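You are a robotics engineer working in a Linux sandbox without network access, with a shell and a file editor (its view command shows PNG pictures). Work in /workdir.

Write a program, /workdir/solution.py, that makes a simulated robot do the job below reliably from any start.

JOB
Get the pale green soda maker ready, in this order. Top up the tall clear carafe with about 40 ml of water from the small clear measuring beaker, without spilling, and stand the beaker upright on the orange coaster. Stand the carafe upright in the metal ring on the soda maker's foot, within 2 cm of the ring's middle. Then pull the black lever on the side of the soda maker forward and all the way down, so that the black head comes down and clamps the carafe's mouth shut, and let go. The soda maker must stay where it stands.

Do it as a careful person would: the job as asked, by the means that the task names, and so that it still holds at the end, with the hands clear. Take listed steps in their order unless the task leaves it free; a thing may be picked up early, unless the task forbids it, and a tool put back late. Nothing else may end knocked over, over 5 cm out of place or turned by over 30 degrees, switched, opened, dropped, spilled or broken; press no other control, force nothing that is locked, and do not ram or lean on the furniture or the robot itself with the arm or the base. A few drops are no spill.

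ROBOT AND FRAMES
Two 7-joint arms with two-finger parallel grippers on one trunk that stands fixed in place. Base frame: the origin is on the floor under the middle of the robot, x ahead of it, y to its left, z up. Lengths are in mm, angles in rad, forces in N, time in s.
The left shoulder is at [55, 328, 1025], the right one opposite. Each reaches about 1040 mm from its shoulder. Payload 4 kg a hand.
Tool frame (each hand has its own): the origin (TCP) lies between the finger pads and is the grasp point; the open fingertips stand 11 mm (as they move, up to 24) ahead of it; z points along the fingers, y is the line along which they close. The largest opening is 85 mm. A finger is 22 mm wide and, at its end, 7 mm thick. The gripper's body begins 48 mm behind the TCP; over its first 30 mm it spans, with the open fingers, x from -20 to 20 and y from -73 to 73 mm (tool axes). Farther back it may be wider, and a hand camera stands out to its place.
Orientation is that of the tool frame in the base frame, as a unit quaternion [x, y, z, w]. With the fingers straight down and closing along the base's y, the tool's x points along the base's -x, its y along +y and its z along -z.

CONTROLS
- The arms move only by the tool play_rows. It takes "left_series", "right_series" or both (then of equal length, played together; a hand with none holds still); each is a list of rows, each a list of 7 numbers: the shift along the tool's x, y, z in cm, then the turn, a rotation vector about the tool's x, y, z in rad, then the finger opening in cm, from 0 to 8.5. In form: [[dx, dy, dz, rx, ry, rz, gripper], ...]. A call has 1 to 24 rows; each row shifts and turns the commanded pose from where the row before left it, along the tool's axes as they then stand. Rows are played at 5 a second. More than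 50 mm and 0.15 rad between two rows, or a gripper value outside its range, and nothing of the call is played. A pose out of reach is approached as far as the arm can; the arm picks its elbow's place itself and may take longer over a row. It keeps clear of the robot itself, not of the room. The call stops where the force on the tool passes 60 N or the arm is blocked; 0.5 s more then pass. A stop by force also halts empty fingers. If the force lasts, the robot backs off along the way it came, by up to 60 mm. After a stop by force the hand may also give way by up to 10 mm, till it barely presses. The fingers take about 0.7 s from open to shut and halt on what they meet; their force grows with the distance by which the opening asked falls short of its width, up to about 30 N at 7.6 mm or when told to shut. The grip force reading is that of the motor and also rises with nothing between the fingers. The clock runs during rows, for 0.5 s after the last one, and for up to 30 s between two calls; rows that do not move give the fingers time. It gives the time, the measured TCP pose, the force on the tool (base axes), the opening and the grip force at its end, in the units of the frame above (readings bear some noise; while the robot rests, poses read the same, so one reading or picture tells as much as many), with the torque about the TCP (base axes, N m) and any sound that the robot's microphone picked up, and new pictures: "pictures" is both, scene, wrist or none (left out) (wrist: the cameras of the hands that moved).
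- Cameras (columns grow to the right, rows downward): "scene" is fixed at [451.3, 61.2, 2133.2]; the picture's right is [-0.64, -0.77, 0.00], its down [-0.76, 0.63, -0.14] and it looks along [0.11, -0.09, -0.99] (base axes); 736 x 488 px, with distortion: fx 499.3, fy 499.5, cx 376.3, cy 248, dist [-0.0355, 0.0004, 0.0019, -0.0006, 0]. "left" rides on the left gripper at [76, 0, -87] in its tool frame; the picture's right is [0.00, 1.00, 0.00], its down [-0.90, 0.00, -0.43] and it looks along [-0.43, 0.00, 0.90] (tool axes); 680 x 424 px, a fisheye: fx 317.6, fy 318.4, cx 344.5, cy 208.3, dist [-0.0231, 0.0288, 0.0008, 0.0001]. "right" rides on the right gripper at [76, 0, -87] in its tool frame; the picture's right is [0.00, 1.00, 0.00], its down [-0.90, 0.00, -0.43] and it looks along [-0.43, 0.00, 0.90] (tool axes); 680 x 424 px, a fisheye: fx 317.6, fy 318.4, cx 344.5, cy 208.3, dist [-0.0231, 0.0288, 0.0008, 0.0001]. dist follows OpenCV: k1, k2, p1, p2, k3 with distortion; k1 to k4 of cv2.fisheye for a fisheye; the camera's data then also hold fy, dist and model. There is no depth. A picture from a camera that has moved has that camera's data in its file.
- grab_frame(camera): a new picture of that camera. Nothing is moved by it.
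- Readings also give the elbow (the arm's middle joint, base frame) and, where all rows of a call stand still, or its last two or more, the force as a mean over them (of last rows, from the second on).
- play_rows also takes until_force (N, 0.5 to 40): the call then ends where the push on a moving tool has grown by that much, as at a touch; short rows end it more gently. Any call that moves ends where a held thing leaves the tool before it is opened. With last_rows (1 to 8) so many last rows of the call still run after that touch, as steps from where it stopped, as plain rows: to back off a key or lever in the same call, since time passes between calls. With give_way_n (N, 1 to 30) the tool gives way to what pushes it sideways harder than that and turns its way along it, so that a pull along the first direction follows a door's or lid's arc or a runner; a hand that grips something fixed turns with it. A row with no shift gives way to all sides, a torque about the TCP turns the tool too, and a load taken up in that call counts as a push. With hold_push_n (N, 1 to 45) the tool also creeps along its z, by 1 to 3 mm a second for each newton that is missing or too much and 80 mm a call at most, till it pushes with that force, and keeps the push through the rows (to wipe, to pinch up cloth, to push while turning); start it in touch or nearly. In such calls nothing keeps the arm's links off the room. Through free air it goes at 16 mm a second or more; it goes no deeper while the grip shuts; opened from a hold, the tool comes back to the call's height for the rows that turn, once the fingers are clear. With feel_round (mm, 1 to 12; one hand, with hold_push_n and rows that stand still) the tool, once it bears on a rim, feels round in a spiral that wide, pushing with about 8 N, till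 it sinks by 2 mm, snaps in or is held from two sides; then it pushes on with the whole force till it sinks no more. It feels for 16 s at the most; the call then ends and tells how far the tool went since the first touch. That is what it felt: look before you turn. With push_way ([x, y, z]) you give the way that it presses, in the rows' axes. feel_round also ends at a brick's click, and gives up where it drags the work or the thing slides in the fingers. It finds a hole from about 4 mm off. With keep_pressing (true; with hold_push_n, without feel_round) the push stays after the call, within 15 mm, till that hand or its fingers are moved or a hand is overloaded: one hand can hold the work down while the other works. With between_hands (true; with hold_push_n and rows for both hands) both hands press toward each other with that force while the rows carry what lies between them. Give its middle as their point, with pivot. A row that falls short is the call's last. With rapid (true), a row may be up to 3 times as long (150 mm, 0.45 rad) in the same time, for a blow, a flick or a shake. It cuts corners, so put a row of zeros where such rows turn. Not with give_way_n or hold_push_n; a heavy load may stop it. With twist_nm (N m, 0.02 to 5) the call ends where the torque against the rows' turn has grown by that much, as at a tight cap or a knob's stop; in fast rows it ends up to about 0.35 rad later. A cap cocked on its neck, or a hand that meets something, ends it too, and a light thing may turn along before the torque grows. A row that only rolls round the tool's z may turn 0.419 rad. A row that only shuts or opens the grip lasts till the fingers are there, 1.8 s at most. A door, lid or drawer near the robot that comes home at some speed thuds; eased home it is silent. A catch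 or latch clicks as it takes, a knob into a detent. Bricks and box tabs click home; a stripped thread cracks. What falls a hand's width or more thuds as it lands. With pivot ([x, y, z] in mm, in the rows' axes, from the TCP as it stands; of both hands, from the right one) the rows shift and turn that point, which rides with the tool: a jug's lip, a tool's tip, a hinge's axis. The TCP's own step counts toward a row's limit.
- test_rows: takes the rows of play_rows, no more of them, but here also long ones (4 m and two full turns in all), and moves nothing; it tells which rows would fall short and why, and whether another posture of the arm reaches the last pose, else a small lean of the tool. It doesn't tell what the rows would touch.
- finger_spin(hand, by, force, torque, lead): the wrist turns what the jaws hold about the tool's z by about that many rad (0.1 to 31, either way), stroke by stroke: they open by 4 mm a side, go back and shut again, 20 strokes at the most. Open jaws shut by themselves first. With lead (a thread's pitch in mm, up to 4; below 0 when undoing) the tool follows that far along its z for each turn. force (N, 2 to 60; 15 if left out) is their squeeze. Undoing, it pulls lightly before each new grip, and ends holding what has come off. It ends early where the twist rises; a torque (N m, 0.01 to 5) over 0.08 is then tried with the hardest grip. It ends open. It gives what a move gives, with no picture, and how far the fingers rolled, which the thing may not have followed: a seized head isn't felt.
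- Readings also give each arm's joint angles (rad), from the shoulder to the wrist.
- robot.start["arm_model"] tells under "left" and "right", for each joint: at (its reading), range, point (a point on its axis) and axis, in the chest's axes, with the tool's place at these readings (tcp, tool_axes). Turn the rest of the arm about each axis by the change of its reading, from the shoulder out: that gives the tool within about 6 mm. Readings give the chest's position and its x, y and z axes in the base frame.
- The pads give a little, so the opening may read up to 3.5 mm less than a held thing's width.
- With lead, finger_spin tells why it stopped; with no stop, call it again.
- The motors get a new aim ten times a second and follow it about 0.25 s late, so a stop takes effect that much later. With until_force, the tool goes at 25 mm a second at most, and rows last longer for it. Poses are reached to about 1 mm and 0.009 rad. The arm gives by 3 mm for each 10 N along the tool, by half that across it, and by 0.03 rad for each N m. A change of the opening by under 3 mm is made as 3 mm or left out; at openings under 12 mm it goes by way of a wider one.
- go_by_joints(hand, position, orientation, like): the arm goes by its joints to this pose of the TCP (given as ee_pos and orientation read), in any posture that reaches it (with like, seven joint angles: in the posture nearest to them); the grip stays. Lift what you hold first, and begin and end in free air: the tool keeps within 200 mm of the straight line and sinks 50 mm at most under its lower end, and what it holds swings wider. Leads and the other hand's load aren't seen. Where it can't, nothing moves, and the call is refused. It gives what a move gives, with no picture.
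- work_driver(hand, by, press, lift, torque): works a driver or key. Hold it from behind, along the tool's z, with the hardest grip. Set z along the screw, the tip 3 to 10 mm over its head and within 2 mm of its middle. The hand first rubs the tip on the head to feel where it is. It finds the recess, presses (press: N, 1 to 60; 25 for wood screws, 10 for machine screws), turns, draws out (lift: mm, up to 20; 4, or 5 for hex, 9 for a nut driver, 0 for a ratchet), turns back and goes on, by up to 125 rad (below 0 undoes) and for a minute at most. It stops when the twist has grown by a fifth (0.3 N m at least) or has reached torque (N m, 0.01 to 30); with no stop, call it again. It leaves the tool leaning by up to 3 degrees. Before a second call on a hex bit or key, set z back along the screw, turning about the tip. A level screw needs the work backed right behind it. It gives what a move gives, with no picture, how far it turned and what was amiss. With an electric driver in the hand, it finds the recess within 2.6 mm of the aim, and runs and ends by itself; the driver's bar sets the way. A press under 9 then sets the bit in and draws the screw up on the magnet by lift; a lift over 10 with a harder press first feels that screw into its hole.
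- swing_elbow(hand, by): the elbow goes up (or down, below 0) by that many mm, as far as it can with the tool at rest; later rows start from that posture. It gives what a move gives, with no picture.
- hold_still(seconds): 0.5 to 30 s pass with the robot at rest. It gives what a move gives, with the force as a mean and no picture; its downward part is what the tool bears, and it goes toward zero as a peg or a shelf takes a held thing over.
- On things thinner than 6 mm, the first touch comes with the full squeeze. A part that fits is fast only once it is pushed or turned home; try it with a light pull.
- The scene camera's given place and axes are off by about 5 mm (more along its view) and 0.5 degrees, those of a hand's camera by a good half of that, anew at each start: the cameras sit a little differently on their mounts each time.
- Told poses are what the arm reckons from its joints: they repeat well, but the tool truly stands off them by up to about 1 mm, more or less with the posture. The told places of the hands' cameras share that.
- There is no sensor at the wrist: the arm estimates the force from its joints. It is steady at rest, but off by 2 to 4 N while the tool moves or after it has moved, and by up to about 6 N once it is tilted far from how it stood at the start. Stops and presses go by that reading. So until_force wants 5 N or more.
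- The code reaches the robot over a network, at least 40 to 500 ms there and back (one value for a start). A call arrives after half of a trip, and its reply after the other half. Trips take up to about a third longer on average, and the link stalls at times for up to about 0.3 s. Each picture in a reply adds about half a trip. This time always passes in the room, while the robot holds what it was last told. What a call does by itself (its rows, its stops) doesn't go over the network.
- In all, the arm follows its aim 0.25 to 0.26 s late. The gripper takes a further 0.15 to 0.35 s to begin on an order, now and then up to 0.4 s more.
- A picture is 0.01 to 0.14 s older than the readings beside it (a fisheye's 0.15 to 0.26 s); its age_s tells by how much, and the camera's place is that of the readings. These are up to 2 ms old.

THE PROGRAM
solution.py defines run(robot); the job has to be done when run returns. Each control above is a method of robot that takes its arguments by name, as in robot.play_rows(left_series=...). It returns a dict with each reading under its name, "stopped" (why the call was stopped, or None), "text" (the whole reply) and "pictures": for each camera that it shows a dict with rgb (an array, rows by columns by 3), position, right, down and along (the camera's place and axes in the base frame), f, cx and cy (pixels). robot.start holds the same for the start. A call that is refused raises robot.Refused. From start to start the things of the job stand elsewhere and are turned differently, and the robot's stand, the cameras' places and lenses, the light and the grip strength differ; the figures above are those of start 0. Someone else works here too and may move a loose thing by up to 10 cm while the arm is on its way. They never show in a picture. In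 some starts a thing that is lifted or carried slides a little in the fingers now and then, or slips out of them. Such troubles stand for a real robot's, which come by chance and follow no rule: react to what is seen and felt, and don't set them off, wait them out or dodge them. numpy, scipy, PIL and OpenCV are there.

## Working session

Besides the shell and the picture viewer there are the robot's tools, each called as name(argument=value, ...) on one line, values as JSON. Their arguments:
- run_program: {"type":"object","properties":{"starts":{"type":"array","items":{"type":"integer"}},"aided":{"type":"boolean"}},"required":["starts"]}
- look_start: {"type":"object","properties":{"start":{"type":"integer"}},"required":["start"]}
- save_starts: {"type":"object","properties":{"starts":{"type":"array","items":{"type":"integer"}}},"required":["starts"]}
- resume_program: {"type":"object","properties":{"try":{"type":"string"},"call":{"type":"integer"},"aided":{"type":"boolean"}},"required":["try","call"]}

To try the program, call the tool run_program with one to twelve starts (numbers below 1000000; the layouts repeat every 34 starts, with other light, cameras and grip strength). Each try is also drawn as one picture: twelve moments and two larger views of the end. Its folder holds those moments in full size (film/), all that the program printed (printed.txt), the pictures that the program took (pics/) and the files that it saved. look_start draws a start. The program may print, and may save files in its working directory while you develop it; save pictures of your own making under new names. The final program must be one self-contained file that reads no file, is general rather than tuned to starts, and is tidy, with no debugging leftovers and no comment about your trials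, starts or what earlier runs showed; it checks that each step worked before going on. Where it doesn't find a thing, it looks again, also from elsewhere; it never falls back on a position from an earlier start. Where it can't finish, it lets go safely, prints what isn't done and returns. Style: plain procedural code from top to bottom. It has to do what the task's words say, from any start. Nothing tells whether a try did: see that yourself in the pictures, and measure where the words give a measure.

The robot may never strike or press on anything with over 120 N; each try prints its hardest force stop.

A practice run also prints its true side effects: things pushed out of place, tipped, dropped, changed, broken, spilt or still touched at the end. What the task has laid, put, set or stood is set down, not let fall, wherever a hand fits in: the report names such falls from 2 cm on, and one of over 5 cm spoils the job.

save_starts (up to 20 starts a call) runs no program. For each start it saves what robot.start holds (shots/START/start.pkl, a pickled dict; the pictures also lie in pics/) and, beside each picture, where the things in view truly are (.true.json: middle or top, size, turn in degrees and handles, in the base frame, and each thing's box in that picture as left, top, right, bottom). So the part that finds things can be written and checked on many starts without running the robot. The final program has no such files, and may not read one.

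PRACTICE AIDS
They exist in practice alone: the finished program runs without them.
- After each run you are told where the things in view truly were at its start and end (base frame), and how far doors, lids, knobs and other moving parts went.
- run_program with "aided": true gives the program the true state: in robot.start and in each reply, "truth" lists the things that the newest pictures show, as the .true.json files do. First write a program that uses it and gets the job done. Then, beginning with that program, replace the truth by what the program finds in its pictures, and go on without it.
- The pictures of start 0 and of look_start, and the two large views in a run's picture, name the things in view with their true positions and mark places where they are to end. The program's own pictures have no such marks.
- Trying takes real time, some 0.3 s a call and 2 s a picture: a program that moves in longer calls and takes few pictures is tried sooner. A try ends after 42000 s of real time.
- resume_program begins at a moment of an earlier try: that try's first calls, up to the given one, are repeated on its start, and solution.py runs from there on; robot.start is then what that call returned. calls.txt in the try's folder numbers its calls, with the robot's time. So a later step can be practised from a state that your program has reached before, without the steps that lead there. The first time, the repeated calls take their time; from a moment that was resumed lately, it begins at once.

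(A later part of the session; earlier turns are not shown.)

```bash
cd /workdir && cat src/p2_vision.py
```

```text
# ---------------------------------------------------------------- outlines

def edge(points, radius=0.0, near_side=False):
    """The pieces of a line as pairs of (x, y, z, radius, near_side).

    With a radius, the line is the middle of something round, whose edge shows to one side of it.
    With near_side, it runs round an upright wall and shows only where that faces the camera.
    """
    points = np.c_[points, np.broadcast_to(radius, len(points)), np.full(len(points), near_side)]
    along = np.r_[0, np.cumsum(np.linalg.norm(np.diff(points[:, :3], axis=0), axis=1))]
    even = np.stack([np.interp(np.linspace(0, along[-1], int(along[-1] / 3) + 2), along, part) for part in points.T], -1)
    return np.stack([even[:-1], even[1:]], 1)


def tube(points, radius):
    return np.r_[edge(points, radius), edge(points, -np.array(radius))]


def arc(radius, z, start=0, end=360, x=0, y=0):
    return circle(radius, z, 200, start * DEG, end * DEG) + [x, y, 0]


def sides(profile, x=0.0):
    """The outline of an upright round thing, from pairs of height and radius."""
    return tube([[x, 0, z] for z, _ in profile], [radius for _, radius in profile])


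LEVER = tube([[0, 0, 30], [0, 0, 88]], 6.3)
HEAD = np.r_[sides([(265, 30.5), (280, 30.5)]), edge(arc(30.5, 265), 0, True), edge(arc(30, 280.5)), edge(arc(12, 298), 0, True)]
# What looks the same from all round, and what shows how a thing is turned.
ROUND = {
    'beaker': np.r_[edge(arc(24, 70, 40, 320)), edge(arc(26, 70, 40, 320)), sides([(4, 26), (70, 26)]), edge(arc(26, 1), 0, True)],
    'carafe': np.r_[edge(arc(25.2, 194)), edge(arc(28.1, 194)), edge(arc(39.2, 5), 0, True),
                    sides([(6, 39.2), (122, 39.2), (145, 34), (165, 27.5), (192, 27.8)])],
    'coaster': edge(arc(44.8, 3.4), -3.4),
    'maker': np.r_[tube(arc(47, 20.3), 4.6), sides([(265, 30.5), (280, 30.5)])],
}
TURNED = {
    'beaker': np.r_[tube([[-x, 0, z] for x, z in ((27, 60), (48, 60), (56, 56), (59, 48), (59, 28), (52, 19), (27, 17))], 5.5),
                    tube([[19.2, -16, 70], [30, -4, 70], [31.6, 0, 70], [30, 4, 70], [19.2, 16, 70]], 0.9)],
    'maker': np.r_[sides([(30, 43.5), (250, 43.5)], 107), LEVER + [*LEVER_PIVOT, 0, 0],
                   edge(np.r_[[[100, 51.5, 9]], arc(30, 9, 90, 180, -28, 21.5),
                              arc(30, 9, 180, 270, -28, -21.5), [[100, -51.5, 9]]], -11.6)],
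}
FINGERS = np.concatenate([edge(np.array(line) * [1, side, 1]) for side in (1, -1) for line in (
    [[10.5, 44.4, -26], [10.5, 44.4, 10.5]], [[10.5, 49.6, -26], [10.5, 49.6, 10.5]], [[10.5, 44.4, -26], [10.5, 49.6, -26]],
    [[10.5, 43, 10.5], [10.5, 49.6, 10.5]], [[10.5, 42.5, 10.5], [-10.7, 42.5, 10.5]], [[-10.7, 42.5, 10.5], [-10.7, 42.5, -26]])])


def outline(name):
    return np.r_[ROUND[name], TURNED[name]] if name in TURNED else ROUND[name]


# ---------------------------------------------------------------- pictures

def project(view, points):
    """The pixels at which points appear."""
    x, y, z = np.moveaxis((points - view.pose[:3, 3]) @ view.pose[:3, :3], -1, 0)
    k = view.lens['dist']
    if view.lens['model'] == 'fisheye':
        off_axis = np.hypot(x, y) + 1e-9
        angle = np.minimum(np.arctan2(off_axis, z), 1.6)
        scale = angle * np.polyval([k[3], k[2], k[1], k[0], 1], angle ** 2) / off_axis
        u, v = x * scale, y * scale
    else:
        x, y = x / z, y / z
        square = x * x + y * y
        scale = np.polyval([k[4], k[1], k[0], 1], square) + 2 * (k[2] * y + k[3] * x)
        u, v = x * scale + k[3] * square, y * scale + k[2] * square
    return np.stack([view.lens['cx'] + view.lens['f'] * u, view.lens['cy'] + view.lens['fy'] * v], -1)


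def sample(image, pixels):
    """The values of an image at these pixels, and zero outside it."""
    flat = pixels.reshape(-1, 2).astype(np.float32)
    table = np.resize(flat, (len(flat) // 1024 + 1, 1024, 2))
    values = cv2.remap(image, table, None, cv2.INTER_LINEAR)
    return values.reshape(-1, *image.shape[2:])[:len(flat)].reshape(pixels.shape[:-1] + image.shape[2:])


def nudge(change):
    """The pose for a small shift and turn."""
    return frame(change[:3], turn(change[3:6]))


def covered(view, bodies):
    """The part of a picture that these convex bodies, each given as points, cover."""
    mask = np.zeros(view.grey.shape, np.uint8)
    for points in bodies:
        ahead = points[(points - view.pose[:3, 3]) @ view.pose[:3, 2] > 5]
        if len(ahead):
            cv2.fillConvexPoly(mask, cv2.convexHull(np.int32(project(view, ahead))), 1)
    return mask > 0


def robot_parts(hand, seen_by):
    """The parts of a hand and its arm that a camera may see."""
    half = S.now[hand + '_finger_gap'] / 2
    finger = [box_points(-12, 12, half - 1, half + 10, -34, 26 - half ** 2 / 140),
              box_points(-20, 20, half - 8, half + 31, -60, -13 - half ** 2 / 140), box_points(-22, 22, 0, 72, -90, -56)]
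    if hand == seen_by:
        return [carry(tool(hand), part * [1, side, 1]) for part in finger for side in (1, -1)]
    ball = np.r_[circle(65, 0, 8), circle(42, 50, 6), circle(42, -50, 6)]
    return [carry(tool(hand), hand_points(2 * half))] + [ball + point for point in arm_points(hand, joints(hand))]


def look(*cameras):
    """New views from these cameras, with the robot at rest."""
    wait(0.5)
    return [view_of(camera, S.robot.grab_frame(camera=camera)['pictures'][camera]) for camera in cameras]


def view_of(camera, picture):
    """A picture with its camera's pose, the part not hidden by the robot, and how the edges in it run."""
    told = frame(picture['position'], np.transpose([picture['right'], picture['down'], picture['along']]))
    view = SimpleNamespace(camera=camera, lens=picture, told=told, pose=told @ nudge(S.mount[camera]),
                           rgb=np.float32(picture['rgb']), grey=np.float32(picture['rgb']).mean(2))
    view.tool = tool('right' if camera == 'right' else 'left')
    rows, columns = np.indices(view.grey.shape)
    in_lens = np.hypot(columns - picture['cx'], rows - picture['cy']) < picture['f'] * 1.07
    view.clear = in_lens & ~covered(view, robot_parts('left', camera) + robot_parts('right', camera))
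    down, across = np.gradient(cv2.GaussianBlur(view.grey, None, 0.8))
    strength = cv2.GaussianBlur(across ** 2 + down ** 2, None, 2.5) + 2.0 ** 2
    view.edges = np.dstack([across ** 2 - down ** 2, 2 * across * down]) / strength[..., None]
    return view


def trace(view, pieces, pose):
    """The pixel in the middle of each piece of an outline, the way across it there, and its length in pixels.

    The pose may be a stack of poses.
    """
    points = pieces[..., :3] @ np.swapaxes(pose[..., None, :3, :3], -1, -2) + pose[..., None, None, :3, 3]
    along, radius = points[..., 1:, :] - points[..., :1, :], pieces[..., 3:4]
    size = np.linalg.norm(along, axis=-1, keepdims=True)
    along, flare = along / size, np.diff(radius, axis=-2) / size
    rise = ((view.pose[:3, 3] - points) * along).sum(-1, keepdims=True)
    to_eye = view.pose[:3, 3] - points - rise * along
    away = np.linalg.norm(to_eye, axis=-1, keepdims=True)
    toward = np.clip((radius + flare * rise) / away, -1, 1)
    aside = np.cross(to_eye, along)
    ends = project(view, points + radius / away * (toward * to_eye + np.sqrt(1 - toward ** 2) * aside))
    shown = pieces[:, 0, 4] * (aside[..., 0, :] * pose[..., None, :3, 2]).sum(-1) >= 0
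    run = ends[..., 1, :] - ends[..., 0, :]
    length = np.linalg.norm(run, axis=-1) + 1e-9
    return ends.mean(-2), run[..., ::-1] * [-1, 1] / length[..., None], length * shown


def edge_along(edges, pixels, across):
    """How strongly an edge runs through each pixel at right angles to across."""
    field, x, y = sample(edges, pixels), across[..., 0], across[..., 1]
    return field[..., 0] * (x * x - y * y) + field[..., 1] * 2 * x * y


def in_sight(view, pieces, pixels):
    return sample(np.float32(view.clear | (pieces is FINGERS)), pixels)


def match(views, pieces, poses, blur=1.0):
    """For each pose, the mean edge strength along the outline, and the share of the outline that is in sight."""
    total, seen, whole = 0, 0, 0
    for view in views:
        pixels, across, length = trace(view, pieces, poses)
        weight = length * in_sight(view, pieces, pixels)
        total += (weight * edge_along(cv2.GaussianBlur(view.edges, None, blur), pixels, across)).sum(-1)
        seen, whole = seen + weight.sum(-1), whole + length.sum(-1)
    return total / (seen + 0.15 * whole), seen / whole


def settle(scene, spreads, reaches=(3, 2, 1.5, 1, 1)):
    """The changes, expected within these spreads, that lay outlines best on the edges in the pictures.

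    scene(changes) lists a view, the pieces of an outline and their pose for everything that is to match.
    """
    spreads = np.array(spreads, float)
    found, offsets = np.zeros(len(spreads)), np.linspace(-3, 3, 25)
    for reach in reaches:
        parts = scene(found * spreads)
        traces = [trace(*part) for part in parts]
        across = np.concatenate([part[1] for part in traces])
        pixels = np.concatenate([part[0] for part in traces])
        slopes = np.transpose([((np.concatenate([trace(*part)[0] for part in scene((found + step) * spreads)]) - pixels)
                                * across).sum(1) * 100 for step in np.eye(len(found)) / 100])
        edges = np.concatenate([edge_along(view.edges, middle[:, None] + reach * offsets[:, None] * way[:, None], way[:, None])
                                for (view, _, _), (middle, way, _) in zip(parts, traces)]).clip(0) ** 2
        lengths = np.concatenate([length * in_sight(view, pieces, middle)
                                  for (view, pieces, _), (middle, _, length) in zip(parts, traces)])
        change = np.zeros(len(found))
        for _ in range(10):
            near = edges * np.exp(-0.5 * (offsets - slopes @ change[:, None] / reach) ** 2)
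            share = lengths / 40 / (near.sum(1) + 2) / reach ** 2
            change = np.linalg.solve((slopes.T * share * near.sum(1)) @ slopes + np.eye(len(found)),
                                     slopes.T @ (share * (near @ offsets) * reach) - found)
        found += change
    return found * spreads


# ---------------------------------------------------------------- finding things

def shifted(pose, change):
    """A standing pose, moved along the counter and turned."""
    return frame([*change[:2], 0]) @ pose @ frame(rotation=turn(change[2] * UP))


def orange_share(views, pose):
    red, green, blue = np.concatenate([sample(view.rgb, project(view, carry(pose, circle(35, 6)))) for view in views]).T
    return np.mean((red > 1.5 * green) & (green > 1.3 * blue))


def fit(name, views, pose):
    """The standing pose near this one that fits the pictures best, and how well it does."""
    if name in TURNED:
        turns = pose @ np.array([standing(0, 0, yaw, 0) for yaw in np.arange(0, 360, 2) * DEG])
        pose = turns[match(views, TURNED[name], turns, 2)[0].argmax()]
    pose = shifted(pose, settle(lambda change: [(view, outline(name), shifted(pose, change)) for view in views], [3, 3, 0.05]))
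    return pose, match(views, outline(name), pose)[0] * (name != 'coaster' or orange_share(views, pose) > 0.1)


def search(name, views, middle, reach):
    """The best fit of a thing within reach of a place."""
    offsets = np.arange(-reach, reach + 1, 5.0)
    poses = np.tile(frame(middle), (len(offsets), len(offsets), 1, 1))
    poses[..., 0, 3] += offsets[:, None]
    poses[..., 1, 3] += offsets
    poses[..., 2, 3] = ground(name, poses[..., 3])
    scores = match(views, ROUND[name][::5], poses, 2)[0] * (poses[..., 0, 3] > S.front)
    peaks = (scores == ndimage.maximum_filter(scores, 5))
    likely = poses[peaks][np.argsort(-scores[peaks])[:8]]
    fits = [fit(name, views, pose) for pose in likely]
    S.dbg = fits
    return max(fits, key=lambda found: found[1])


def fit_held(views):
    """How the held thing sits between the fingers, and how well that fits; the left camera's view comes first."""
    hand, pieces = views[0].tool, outline(S.held)
    views[0].clear = np.ones_like(views[0].clear)
    grid = np.moveaxis(np.meshgrid(np.arange(-18, 19.), np.arange(-18, 19.), np.arange(-8, 9, 4) * DEG), 0, -1)
    slips = np.array([nudge([x, 0, z, 0, swing, 0]) for x, z, swing in grid.reshape(-1, 3)])
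    scores = match(views, ROUND[S.held][::2], hand @ slips @ S.in_hand, 1.5)[0].reshape(grid.shape[:3])
    scores -= np.linalg.norm(grid / [400, 400, 3], axis=-1)
    peaks = np.flatnonzero(scores == ndimage.maximum_filter(scores, 3))
    fits = []
    for slip in [np.eye(4), *slips[peaks[np.argsort(-scores.flat[peaks])[:4]]]]:
        slip = nudge(settle(lambda change: [(view, pieces, hand @ nudge(change) @ slip @ S.in_hand) for view in views],
                            [1.5, 0.7, 1.5, 0.01, 0.012, 0.01], (2, 1.5, 1, 1))) @ slip
        doubt = np.linalg.norm(np.r_[slip[:3, 3] / 400, slip[0, 2] / 3])
        fits.append((slip @ S.in_hand, match(views, pieces, hand @ slip @ S.in_hand)[0] - doubt))
    return max(fits, key=lambda found: found[1])


def find_mount(views):
    """Finds from the open fingers roughly how a hand's camera sits on its mount."""
    shifts = np.array([frame(shift) for shift in np.indices((19, 19, 19)).reshape(3, -1).T - 9.0])
    scores = sum(match([view], FINGERS, view.told @ np.linalg.inv(view.told @ shifts) @ view.tool, 1.5)[0]
                 for view in views)
    S.mount[views[0].camera] = np.r_[shifts[scores.argmax(), :3, 3], 0, 0, 0]
    for view in views:
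        view.pose = view.told @ shifts[scores.argmax()]


def calibrate(views):
    """Finds how the hands' cameras sit on their mounts, together with the places of the things found so far."""
    def scene(change):
        for view in views:
            view.pose = view.told @ nudge(S.mount[view.camera] + change[:12].reshape(2, 6)[int(view.camera == 'right')])
        return [(view, FINGERS, view.tool) for view in views] + [
            (view, outline(name), shifted(pose, change[12 + 3 * k:]))
            for view in views for k, (name, pose) in enumerate(S.at.items())]

    change = settle(scene, [2, 2, 2, 0.006, 0.006, 0.006] * 2 + [5, 5, 0.05] * len(S.at), (4, 3, 2, 1.5, 1, 1, 1))
    scene(change)
    S.at = {name: shifted(pose, change[12 + 3 * k:]) for k, (name, pose) in enumerate(S.at.items())}
    S.mount.update(left=S.mount['left'] + change[:6], right=S.mount['right'] + change[6:12])


# ---------------------------------------------------------------- the other things on the counter

def bare_counter(view, points):
    """Which of these points on the counter a view shows as bare and dark, and which it shows at all."""
    things = [carry(pose, np.r_[circle(radius + 3, bottom), circle(radius + 3, top)] + [x, y, 0])
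              for name, pose in S.at.items() for x, y, radius, bottom, top in SOLIDS[name]]
    pixels = project(view, points)
    seen = sample(np.float32(view.clear & ~covered(view, things)), pixels) > 0.99
    colour = sample(cv2.GaussianBlur(view.rgb, None, 1), pixels)
    between = seen & np.any([np.linalg.norm(points - pose[:3, 3], axis=-1) < 130 for pose in S.at.values()], 0)
    usual = np.median(colour[between], 0)
    ratio = (colour + 12) / (usual + 12)
    return seen & (ratio.mean(-1) < 1.9) & (ratio.max(-1) < 1.3 * ratio.min(-1)), seen


def map_counter(views):
    """Maps how far each point is from the other things: what lies before bare counter in a picture is air.

    Dark appliances pass for counter, so what stands at the back is taken to be a tall block that reaches to the wall.
    What ends the counter at a side is taken to stand out before it, and cupboards to hang over its back.
    """
    cells = MAP_CORNER + MAP_CELL * np.moveaxis(np.indices(MAP_SIZE), 0, -1)
    x, y, z = np.moveaxis(cells, -1, 0)
    plan = np.dstack([*(MAP_CORNER[:2, None, None] + np.indices(np.multiply(MAP_SIZE[:2], 4)) * MAP_CELL / 4)])
    bare, seen = np.swapaxes([bare_counter(view, np.insert(plan, 2, COUNTER, -1)) for view in views], 0, 1)
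    counter = ndimage.binary_opening((bare.sum(0) >= 2) & (bare.sum(0) > 0.35 * seen.sum(0)), iterations=2)
    parts = ndimage.label(counter)[0]
    counter = parts == np.bincount(parts[counter]).argmax()
    air = np.zeros(MAP_SIZE, bool)
    for view, shown, taken in zip(views, bare & counter, seen & ~bare):
        shown &= ndimage.distance_transform_edt(~taken) * MAP_CELL / 4 > (18 if view.camera == 'scene' else 8)
        eye = view.pose[:3, 3]
        behind = eye + (cells - eye) * ((eye[2] - COUNTER) / np.maximum(eye[2] - z, 1))[..., None]
        air |= sample(np.float32(shown), (behind - MAP_CORNER)[..., 1::-1] * 4 / MAP_CELL) > 0.5

    S.front = front = np.percentile(plan[counter.argmax(0)[counter.sum(0) > 40], 0, 0], 25)
    air |= x < front + 15
    for name, pose in S.at.items():
        air[:, :, :30] |= gap_to(name, pose, cells[:, :, :30].reshape(-1, 3)).reshape(*MAP_SIZE[:2], 30) < 12
    full = np.zeros(MAP_SIZE, bool)
    full[..., 0] = ndimage.binary_opening(~air[..., 0], np.ones((4, 4)), border_value=1)
    for level in range(1, MAP_SIZE[2]):
        full[..., level] = ~air[..., level] & ndimage.maximum_filter(full[..., level - 1], 3 if level < 10 else 1)
    appliances = (full & (x > front + 260) & (x < front + 420))[..., :12].any((0, 2), keepdims=True)
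    full |= ndimage.maximum_filter(appliances, 3) & (x > front + 220) | (x > front + 280) & (z > COUNTER + 500)
    walls = (full & (x < front + 60) & (z > COUNTER + 450)).any((0, 2), keepdims=True)
    full |= ndimage.maximum_filter(walls, 3) & (x > front - 140)
    full |= (x < -15) & (abs(y) < 50) | (x < 45) & (abs(y) < 120) & (z > 1420)
    S.map = ndimage.distance_transform_edt(~full) * MAP_CELL - 1
    S.counter_places = cells[::2, ::2, 0][((x > front + 60) & (x < front + 260))[::2, ::2, 0]] - 5 * UP
    S.dbg = bare, seen, counter, full


# ---------------------------------------------------------------- the water and the lever

def water_level(sightings, near, far, lowest, highest):
    """The height of the water in a round vessel, from pairs of a view and the vessel's pose in it.

    The water's edge shows at the near radius in front, and through the glass at the far radius behind.
    """
    heights, scores = np.arange(lowest, highest, 0.1), 0
    for view, pose in sightings:
        rim = arc(near, 0)
        rim[rim[:, 0] < 0, 0] *= far / near
        line = edge(carry(standing(0, 0, azimuth_of(carry(np.linalg.inv(pose), view.pose[:3, 3])), 0), rim))
        line[..., 2] = -(line[..., :2] @ pose[2, :2]) / pose[2, 2]
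        scores += match([view], line, pose @ np.array([frame(height * UP) for height in heights]))[0]
    S.dbg = heights, scores
    return heights[scores.argmax()]


def lever_angle(views):
    """How far the lever is down, as it and the head that it drives show."""
    angles = np.arange(0, 88) * DEG
    levers = S.at['maker'] @ np.array([frame(LEVER_PIVOT, turn([0, -angle, 0])) for angle in angles])
    heads = np.array([raised(S.at['maker'], -HEAD_TRAVEL * np.sin(1.06 * angle)) for angle in angles])
    return angles[(match(views, LEVER, levers)[0] + match(views, HEAD, heads)[0]).argmax()]


# ---------------------------------------------------------------- looking round

LOOKOUTS = [('left', (380, 130, 1330), (660, 70, 950)), ('left', (520, 190, 1340), (640, 130, 910)),
            ('left', (470, 450, 1330), (640, 130, 930)), ('left', (355, 330, 1335), (640, 80, 950)),
            ('right', (400, -70, 1300), (660, 30, 980)), ('right', (520, -90, 1340), (640, -20, 910)),
            ('right', (355, -270, 1335), (640, 20, 950))]
PARKED = looking(*LOOKOUTS[-1][1:])
LEAST_SCORE = {'maker': 0.4, 'coaster': 0.5, 'carafe': 0.35, 'beaker': 0.3}


def survey(attempt):
    """Finds the things of the job from the lookouts, which differ a little at each attempt.

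    The first time that all are found, it also calibrates the cameras and maps the counter.
    """
    views = []
    for hand, eye, target in LOOKOUTS:
        if hand == 'right' or not S.held:
            try:
                way = route(hand, looking(eye + min(attempt, 1) * 35 * heading(2.4 * attempt), target))
            except Trouble:
                continue
            for q in way:
                hop(hand, q)
            views += look(hand)
    if not views:
        raise Trouble('no lookout can be reached')
    first = not len(S.counter_places)
    for hand in {view.camera for view in views if first}:
        find_mount([view for view in views if view.camera == hand])
    for name in LEAST_SCORE:
        if name != S.held:
            pose, score = search(name, views, [660, 40, COUNTER], 350)
            log('survey', name, pose, score, [found[1] for found in S.dbg])
            if score < LEAST_SCORE[name]:
                raise Trouble(f'the {name} was not found')
            S.at[name] = pose
            if first and name in ('coaster', 'beaker'):
                calibrate(views)
    if first:
        map_counter(views + [S.first_view] + look('scene'))
        S.beaker_sightings = [(view, S.at['beaker']) for view in views]


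def apart(a, b):
    return np.linalg.norm(a[:2, 3] - b[:2, 3])


def check_things(wanted):
    """Places the wanted thing exactly, and checks that no other has been moved; returns the hands' views.

    The others may be hidden, so each of them gives rise to one more survey at the most.
    """
    views = look('left', 'right')
    for name, before in S.at.items():
        if name == wanted or name != S.held and name not in S.doubted:
            pose, score = fit(name, views, before)
            log('check', name + '*' * (name == wanted), pose, score, [])
            if score < LEAST_SCORE[name] + 0.1:
                other, other_score = search(name, views, before[:3, 3], 125)
                log('search', name + '*' * (name == wanted), other, other_score, [found[1] for found in S.dbg])
                if other_score > score + 0.15:
                    pose, score = other, other_score
            if score > LEAST_SCORE[name] and apart(pose, before) > 10:
                S.at[name] = pose
                S.doubted.add(name)
                raise Trouble(f'the {name} has been moved')
            if name == wanted:
                if score < LEAST_SCORE[name] or name in TURNED and np.linalg.norm(turn_between(pose, before)) > 0.3:
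                    raise Trouble(f'the {name} is not seen as it stood')
                S.at[name] = pose
    return views


def check_grip(views):
    """Finds how the held thing now sits between the fingers."""
    in_hand, score = fit_held(views)
    log('held', S.held, in_hand, score, [])
    if score > 0.3:
        S.in_hand = in_hand
```

```bash
cd /workdir && cat src/p3_steps.py
```

```text
# ---------------------------------------------------------------- taking and setting down

def clear_ways(hand, ways, body, without=()):
    """The numbers of those ways, lists of tool poses, that are clear and in reach.

    The roomiest come first, and of about equally roomy ones the earliest.
    """
    rooms = [room([way[0]] + [pose for a, b in zip(way, way[1:]) for pose in steps(a, b, 25, 0.25)], body, without)
             for way in ways]
    for number in np.argsort(np.linspace(0, 100, len(ways)) ** 0.5 - np.minimum(rooms, 20)):
        if rooms[number] > 5 and reaches(hand, ways[number]):
            yield number


def best_way(hand, ways, body, without=()):
    return next((ways[number] for number in clear_ways(hand, ways, body, without)), None)


def needed(way):
    if way is None:
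        raise Trouble('there is no room for the hand')
    return way


def watch(target, avoid):
    """Takes the right camera to where it looks down at a point and keeps clear of the left hand."""
    eyes = [target + heading(azimuth * DEG) * reach + UP * height for height in (170, 200, 230, 260)
            for azimuth in (-130, -145, -115, -160, -100) for reach in (210, 250)]
    poses = [looking(eye, target) for eye in eyes] + [PARKED]
    body = hand_points(85)
    taken = spatial.cKDTree(np.concatenate([carry(pose, body) for pose in avoid]))
    ways = [[pose] for pose in poses if taken.query(carry(pose, body))[0].min() > 45]
    travel('right', needed(best_way('right', ways, body))[0])


def way_to_take(name, grips, serves):
    """The way in to the best of these grips that serves for what is to follow, or None."""
    ways = [[stood_off(S.at[name] @ grip), S.at[name] @ grip, raised(S.at[name] @ grip, 40)] for grip in grips]
    for number in clear_ways('left', ways, hand_points(OPENING[name]), [name]):
        if serves(np.linalg.inv(grips[number])):
            return ways[number]
    return None


def take(name, grips, serves):
    """Looks at a thing from close by, grips it and lifts it a little."""
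    way = needed(way_to_take(name, grips, serves))
    grip = np.linalg.inv(S.at[name]) @ way[1]
    set_fingers('left', OPENING[name])
    travel('left', way[0])
    check_things(name)
    slide('left', raised(stood_off(S.at[name] @ grip), -8))
    free = slide('left', S.at[name] @ grip, 6, until_force=8)
    if not free:
        S.map[map_cells(carry(tool('left'), hand_points(OPENING[name])))] -= 25
    if not (free and 45 < set_fingers('left', 0) < 60):
        set_fingers('left', OPENING[name])
        slide('left', stood_off(S.aim['left']))
        raise Trouble(f'the {name} could not be gripped')
    S.held, S.in_hand = name, np.linalg.inv(grip)
    slide('left', raised(S.aim['left'], 25), 7)
    check_grip(look('left'))


def lift(*heights):
    """Lifts what is held straight up, to the first of these heights over the counter that the arm reaches."""
    for height in heights:
        rise = COUNTER + height - held_pose()[2, 3]
        pose = raised(S.aim['left'], rise)
        if rise > 0 and reaches('left', [S.aim['left'], pose]) and room([pose], laden(S.held, S.in_hand)) > 5:
            slide('left', pose, 14)
            return


def ways_to_put(in_hand, place, azimuths, lead, height):
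    """For each azimuth of the hand, its way to stand a thing on a place: ahead and above, over it, down and away."""
    upright = np.linalg.inv(in_hand)
    ways = []
    for azimuth in azimuths:
        down = standing(*place[:2], azimuth * DEG - azimuth_of(upright[:3, 0] + upright[:3, 2]), place[2]) @ upright
        ways.append([frame(-heading(azimuth * DEG) * lead) @ raised(down, height), raised(down, 26), down, stood_off(down)])
    return ways


def let_go():
    """Opens the fingers round what stands, draws the hand back and looks whether the thing has stayed."""
    name = release()
    set_fingers('left', OPENING[name])
    slide('left', stood_off(S.aim['left']), 12)
    check_things(name)


def lower(down):
    """Lowers what is held till it bears; tells by how much it then stands too high."""
    slide('left', raised(down, 12), 6)
    if slide('left', raised(down, -14), 3, until_force=7):
        raise Trouble(f'the {S.held} met nothing to stand on')
    return tool('left')[2, 3] - down[2, 3]


def put_aside(yaws, helps):
    """Stands what is held on a roomy part of the counter, where it helps with what is to follow."""
    name, before = S.held, S.at[S.held]
    places = S.counter_places
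    merit = np.minimum(distance(places + 30 * UP), 105) - 0.15 * np.linalg.norm(places - before[:3, 3], axis=1)
    stands = [standing(*place[:2], yaw) for place in places[np.argsort(-merit)[:40]] for yaw in yaws]
    ways = [[stood_off(down), down] for down in stands @ np.linalg.inv(S.in_hand)]
    for number in clear_ways('left', ways, np.r_[laden(name, S.in_hand), hand_points(OPENING[name])]):
        S.held, S.at[name] = None, stands[number]
        good = helps()
        S.held, S.at[name] = name, before
        if good:
            travel('left', ways[number][0])
            check_grip(check_things(None))
            down = stands[number] @ np.linalg.inv(S.in_hand)
            slide('left', raised(down, 25))
            lower(down)
            return let_go()
    raise Trouble(f'there is no room to set the {name} down')


def back_off():
    """Takes the left hand up or back from the things, and then opens it or takes its load out of the view."""
    here, body = S.aim['left'], laden(S.held, S.in_hand) if S.held else hand_points(S.now['left_finger_gap'])
    ends = [raised(drawn_back(here, back), up) for back, up in ((0, 110), (50, 70), (0, 50), (120, 0))]
    slide('left', (best_way('left', [steps(here, end, 25) for end in ends], body, ['beaker', 'carafe']) or [here])[-1])
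    if not S.held:
        return set_fingers('left', 85)
    ways = [way[:1] for height in (160, 120) for x in (540, 480)
            for way in ways_to_put(S.in_hand, [x, 330, COUNTER], (0, -20, -40, -60), 0, height)]
    travel('left', (best_way('left', ways, body) or [S.aim['left']])[0])


# ---------------------------------------------------------------- the job

def beaker_grips(pitches):
    """Grips across the beaker's top, the squarest first; only steep fingers fit in close to spout and handle."""
    return [pointing([0, 0, BEAKER_TOP - 21], (side + offset) * DEG, pitch * DEG)
            for offset in (0, 14, -14, 28, -28, 40, -40, 52, -52) for pitch in pitches for side in (180, 0)
            if abs(offset) < 30 or abs(pitch - 90) < 15]


def carafe_grips():
    return [pointing([0, 0, NECK], azimuth * DEG - azimuth_of(S.at['carafe'][:3, 0]), 8 * DEG)
            for azimuth in (-20, -35, -5, -50, -65, 10, -80, -95)]


def pouring(in_hand, style, tilt, above=0.0):
    """The tool pose that holds the tilted beaker with its spout just over the carafe's mouth.

    The style is the azimuth of the stream and the least height of the spout over the mouth.
    """
    azimuth, least = style
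    height = CARAFE_TOP + max(least, (21 * np.cos(tilt) - 1) / np.sin(tilt)) + above
    lip = S.at['carafe'][:3, 3] + height * UP - 8 * heading(azimuth)
    beaker = frame(lip, turn(azimuth * UP) @ turn([0, tilt, 0])) @ frame([-SPOUT, 0, -BEAKER_TOP])
    return beaker @ np.linalg.inv(in_hand)


def way_to_pour(in_hand, style):
    return [pouring(in_hand, style, READY_TILT, 40)] + [pouring(in_hand, style, tilt * DEG) for tilt in (30, 45, 60, 80)]


def pouring_style(in_hand):
    """The best style of pouring with this grip, or None."""
    toward_arm = azimuth_of(forward('left', joints('left'))[1][1] - S.at['carafe'][:3, 3])
    beaker = solid_points('beaker')
    body = np.r_[hand_points(54), carry(in_hand, beaker[beaker[:, 0] < -10])]
    for least in (13, 22):
        styles = [(toward_arm + offset * DEG, least) for offset in (0, -15, 15, -30, 30, -45, 45, -60, -75)]
        for number in clear_ways('left', [way_to_pour(in_hand, style) for style in styles], body, ['beaker']):
            return styles[number]
    return None


def take_beaker(grips, serves):
    """Takes the beaker in a grip that serves, setting it or the carafe aside first where there is no such grip."""
    def possible(count=6):
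        return way_to_take('beaker', grips[:count], serves) is not None

    if S.held == 'beaker' and serves(S.in_hand):
        return
    if not S.held and not possible(len(grips)):
        any_grip = beaker_grips([90, 70, 110, 50])
        if serves(np.linalg.inv(grips[0])) and way_to_take('beaker', any_grip, np.any) is not None:
            take('beaker', any_grip, np.any)
        else:
            take('carafe', carafe_grips(), np.any)
    if S.held == 'beaker':
        put_aside(np.array([180, 0, 155, -25]) * DEG, possible)
    if S.held == 'carafe':
        put_aside(azimuth_of(held_pose()[:3, 0]) + np.array([0, 0.4, -0.4]), possible)
    take('beaker', grips, serves)


def pour(style, amount):
    """Tips the beaker briskly, so that the stream holds together, just as far as leaves the rest in it."""
    S.beaker_level -= amount / BEAKER_ML_PER_MM
    most = np.interp(S.beaker_level, *np.transpose(TILT_FOR_LEVEL))
    log('POUR', amount, S.beaker_level, most)
    slide('left', pouring(S.in_hand, style, 30 * DEG), 8)
    tilts = np.r_[np.linspace(30, most, 9)[1:], [most] * 5, np.linspace(most, 30, 8)[1:]]
    play('left', [pouring(S.in_hand, style, tilt * DEG) for tilt in tilts])
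    slide('left', pouring(S.in_hand, style, READY_TILT, 40), 10)
    wait(6)


def top_up():
    if S.poured > ENOUGH_ML:
        return
    take_beaker(beaker_grips([90, 78, 102]), lambda in_hand: pouring_style(in_hand) is not None)
    if S.beaker_level is None:
        S.beaker_level = water_level(S.beaker_sightings + [(look('left')[0], held_pose())], 24.3, 24.3, 25, 58)
        log('LEVEL', S.beaker_level, S.dbg)
    lift(CARAFE_TOP + 20, 170, 130, 90, 60)
    style = needed(pouring_style(S.in_hand))
    watch(carry(S.at['carafe'], [0, 0, 105]), way_to_pour(S.in_hand, style) + [tool('left')])
    check_things('carafe')
    travel('left', pouring(S.in_hand, style, READY_TILT, 40))
    for pours in range(4):
        views = check_things('carafe')
        check_grip(views)
        level = water_level([(views[1], S.at['carafe'])], 36.3, 33, 45, 100)
        log('LEVEL', level, S.dbg)
        S.first_level = S.first_level or level
        S.poured = (level - S.first_level) * CARAFE_ML_PER_MM
        if S.poured > ENOUGH_ML:
            return travel('right', PARKED)
        if pours < 3:
            pour(style, WANTED_ML - S.poured)
    raise Trouble('too little water has reached the carafe')


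def way_to_coaster(in_hand):
    ways = [way for aside in (0, -11, 11) for way in ways_to_put(
        in_hand, S.at['coaster'][:3, 3] + [0, aside, COASTER_TOP], (0, -8, 8, -16, 16, -25, 25, -40), 55, 75)]
    body = np.r_[laden('beaker', in_hand), hand_points(OPENING['beaker'])]
    return best_way('left', ways, body, ['coaster', 'beaker'])


def way_to_ring(in_hand):
    ways = ways_to_put(in_hand, carry(S.at['maker'], [0, 0, FOOT_TOP]), (-15, -25, -5, -35, 5), 125, 32)
    return best_way('left', ways, hand_points(85), ['carafe'])


def stand_on(base, way_to):
    """Brings what is held over its base, looks, and lowers it till it sits there."""
    check_grip(check_things(base))
    slide('left', needed(way_to(S.in_hand))[1], 10)
    for _ in range(3):
        check_grip(check_things(base))
        over, down = needed(way_to(S.in_hand))[1:3]
        slide('left', over, 5)
        height = lower(down)
        log('TOUCH', height)
        if height < 3.5:
            return let_go()
        slide('left', over, 6)
    raise Trouble(f'the {S.held} does not settle in its place')


def stands_on(name, base, within):
    return S.held != name and apart(S.at[name], S.at[base]) < within


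def beaker_to_coaster():
    if not stands_on('beaker', 'coaster', 20):
        take_beaker(beaker_grips([52, 40, 64, 28]), lambda in_hand: way_to_coaster(in_hand) is not None)
        travel('left', needed(way_to_coaster(S.in_hand))[0])
        stand_on('coaster', way_to_coaster)


def carafe_to_ring():
    if not stands_on('carafe', 'maker', 8):
        if not S.held:
            take('carafe', carafe_grips(), lambda in_hand: way_to_ring(in_hand) is not None)
            lift(45)
        way = needed(way_to_ring(S.in_hand))
        travel('left', way[0])
        watch(carry(S.at['maker'], [0, 0, 110]), way)
        stand_on('maker', way_to_ring)


def on_lever(angle):
    """The tool pose that pinches the lever when it has been pulled by this angle.

    The hand turns with the lever as far as the wrist allows, so that the pads do not drag on it.
    """
    pinched = LEVER_PIVOT + turn([0, -angle, 0]) @ [0, 0, 76]
    return S.at['maker'] @ drawn_back(pointing(pinched, 0, max(20 * DEG - angle, -25 * DEG)), 4)


def clamp():
    travel('left', looking(carry(S.at['maker'], [-190, 130, 380]), carry(S.at['maker'], [0, 0, 220])))
    start = lever_angle(look('left'))
    log('LEVER', start / DEG)
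    if start > LEVER_DOWN:
        return
    set_fingers('right', 36)
    travel('right', drawn_back(on_lever(start), 70))
    check_things('maker')
    if slide('right', on_lever(start), 6, until_force=10) and 8 < set_fingers('right', 0) < 20:
        play('right', [on_lever(angle) for angle in np.arange(start, LEVER_DOWN, 2.5 * DEG)])
        play('right', [on_lever(angle) for angle in LEVER_DOWN + np.arange(24) * DEG], until_force=13)
    set_fingers('right', 26)
    slide('right', drawn_back(S.aim['right'], 80), 10)
    end = lever_angle(check_things('maker')[:1])
    log('LEVER', end / DEG)
    if end < LEVER_DOWN:
        raise Trouble('the lever is not all the way down')


def run(robot):
    S.robot, S.now, S.held, S.at = robot, dict(robot.start), None, {}
    S.aim = {hand: tool(hand) for hand in ('left', 'right')}
    S.opening = {'left': 85.0, 'right': 85.0}
    S.mount = {camera: np.zeros(6) for camera in ('left', 'right', 'scene')}
    S.first_view = view_of('scene', robot.start['pictures']['scene'])
    S.map, S.front, S.counter_places, S.doubted = np.full(MAP_SIZE, 100.0), 300, [], set()
    S.poured, S.beaker_level, S.first_level = 0.0, None, None

    job = {'top up the carafe': top_up, 'stand the beaker on the coaster': beaker_to_coaster,
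           'stand the carafe in the ring': carafe_to_ring, 'pull the lever down': clamp}
    done = 0
    for attempt in range(8):
        try:
            if attempt:
                back_off()
            else:
                for hand, y in (('right', -320), ('left', 320)):
                    hop(hand, posture(hand, pointing([380, y, 1200], 0, 60 * DEG)))
            survey(attempt)
            for done, step in enumerate(job.values()):
                step()
            print(f'Done: about {S.poured:.0f} ml added, beaker on the coaster, carafe clamped in the ring.')
            return
        except (Trouble, robot.Refused) as trouble:
            print('Looking again, because', trouble)
            log('TROUBLE', trouble)

    try:
        if S.held:
            put_aside(azimuth_of(held_pose()[:3, 0]) + np.array([0, 0.5, -0.5, 1.5, -1.5]), lambda: True)
        back_off()
    except (Trouble, robot.Refused) as trouble:
        print('While letting go:', trouble)
    print('Not done:', ', '.join(list(job)[done:]))
```

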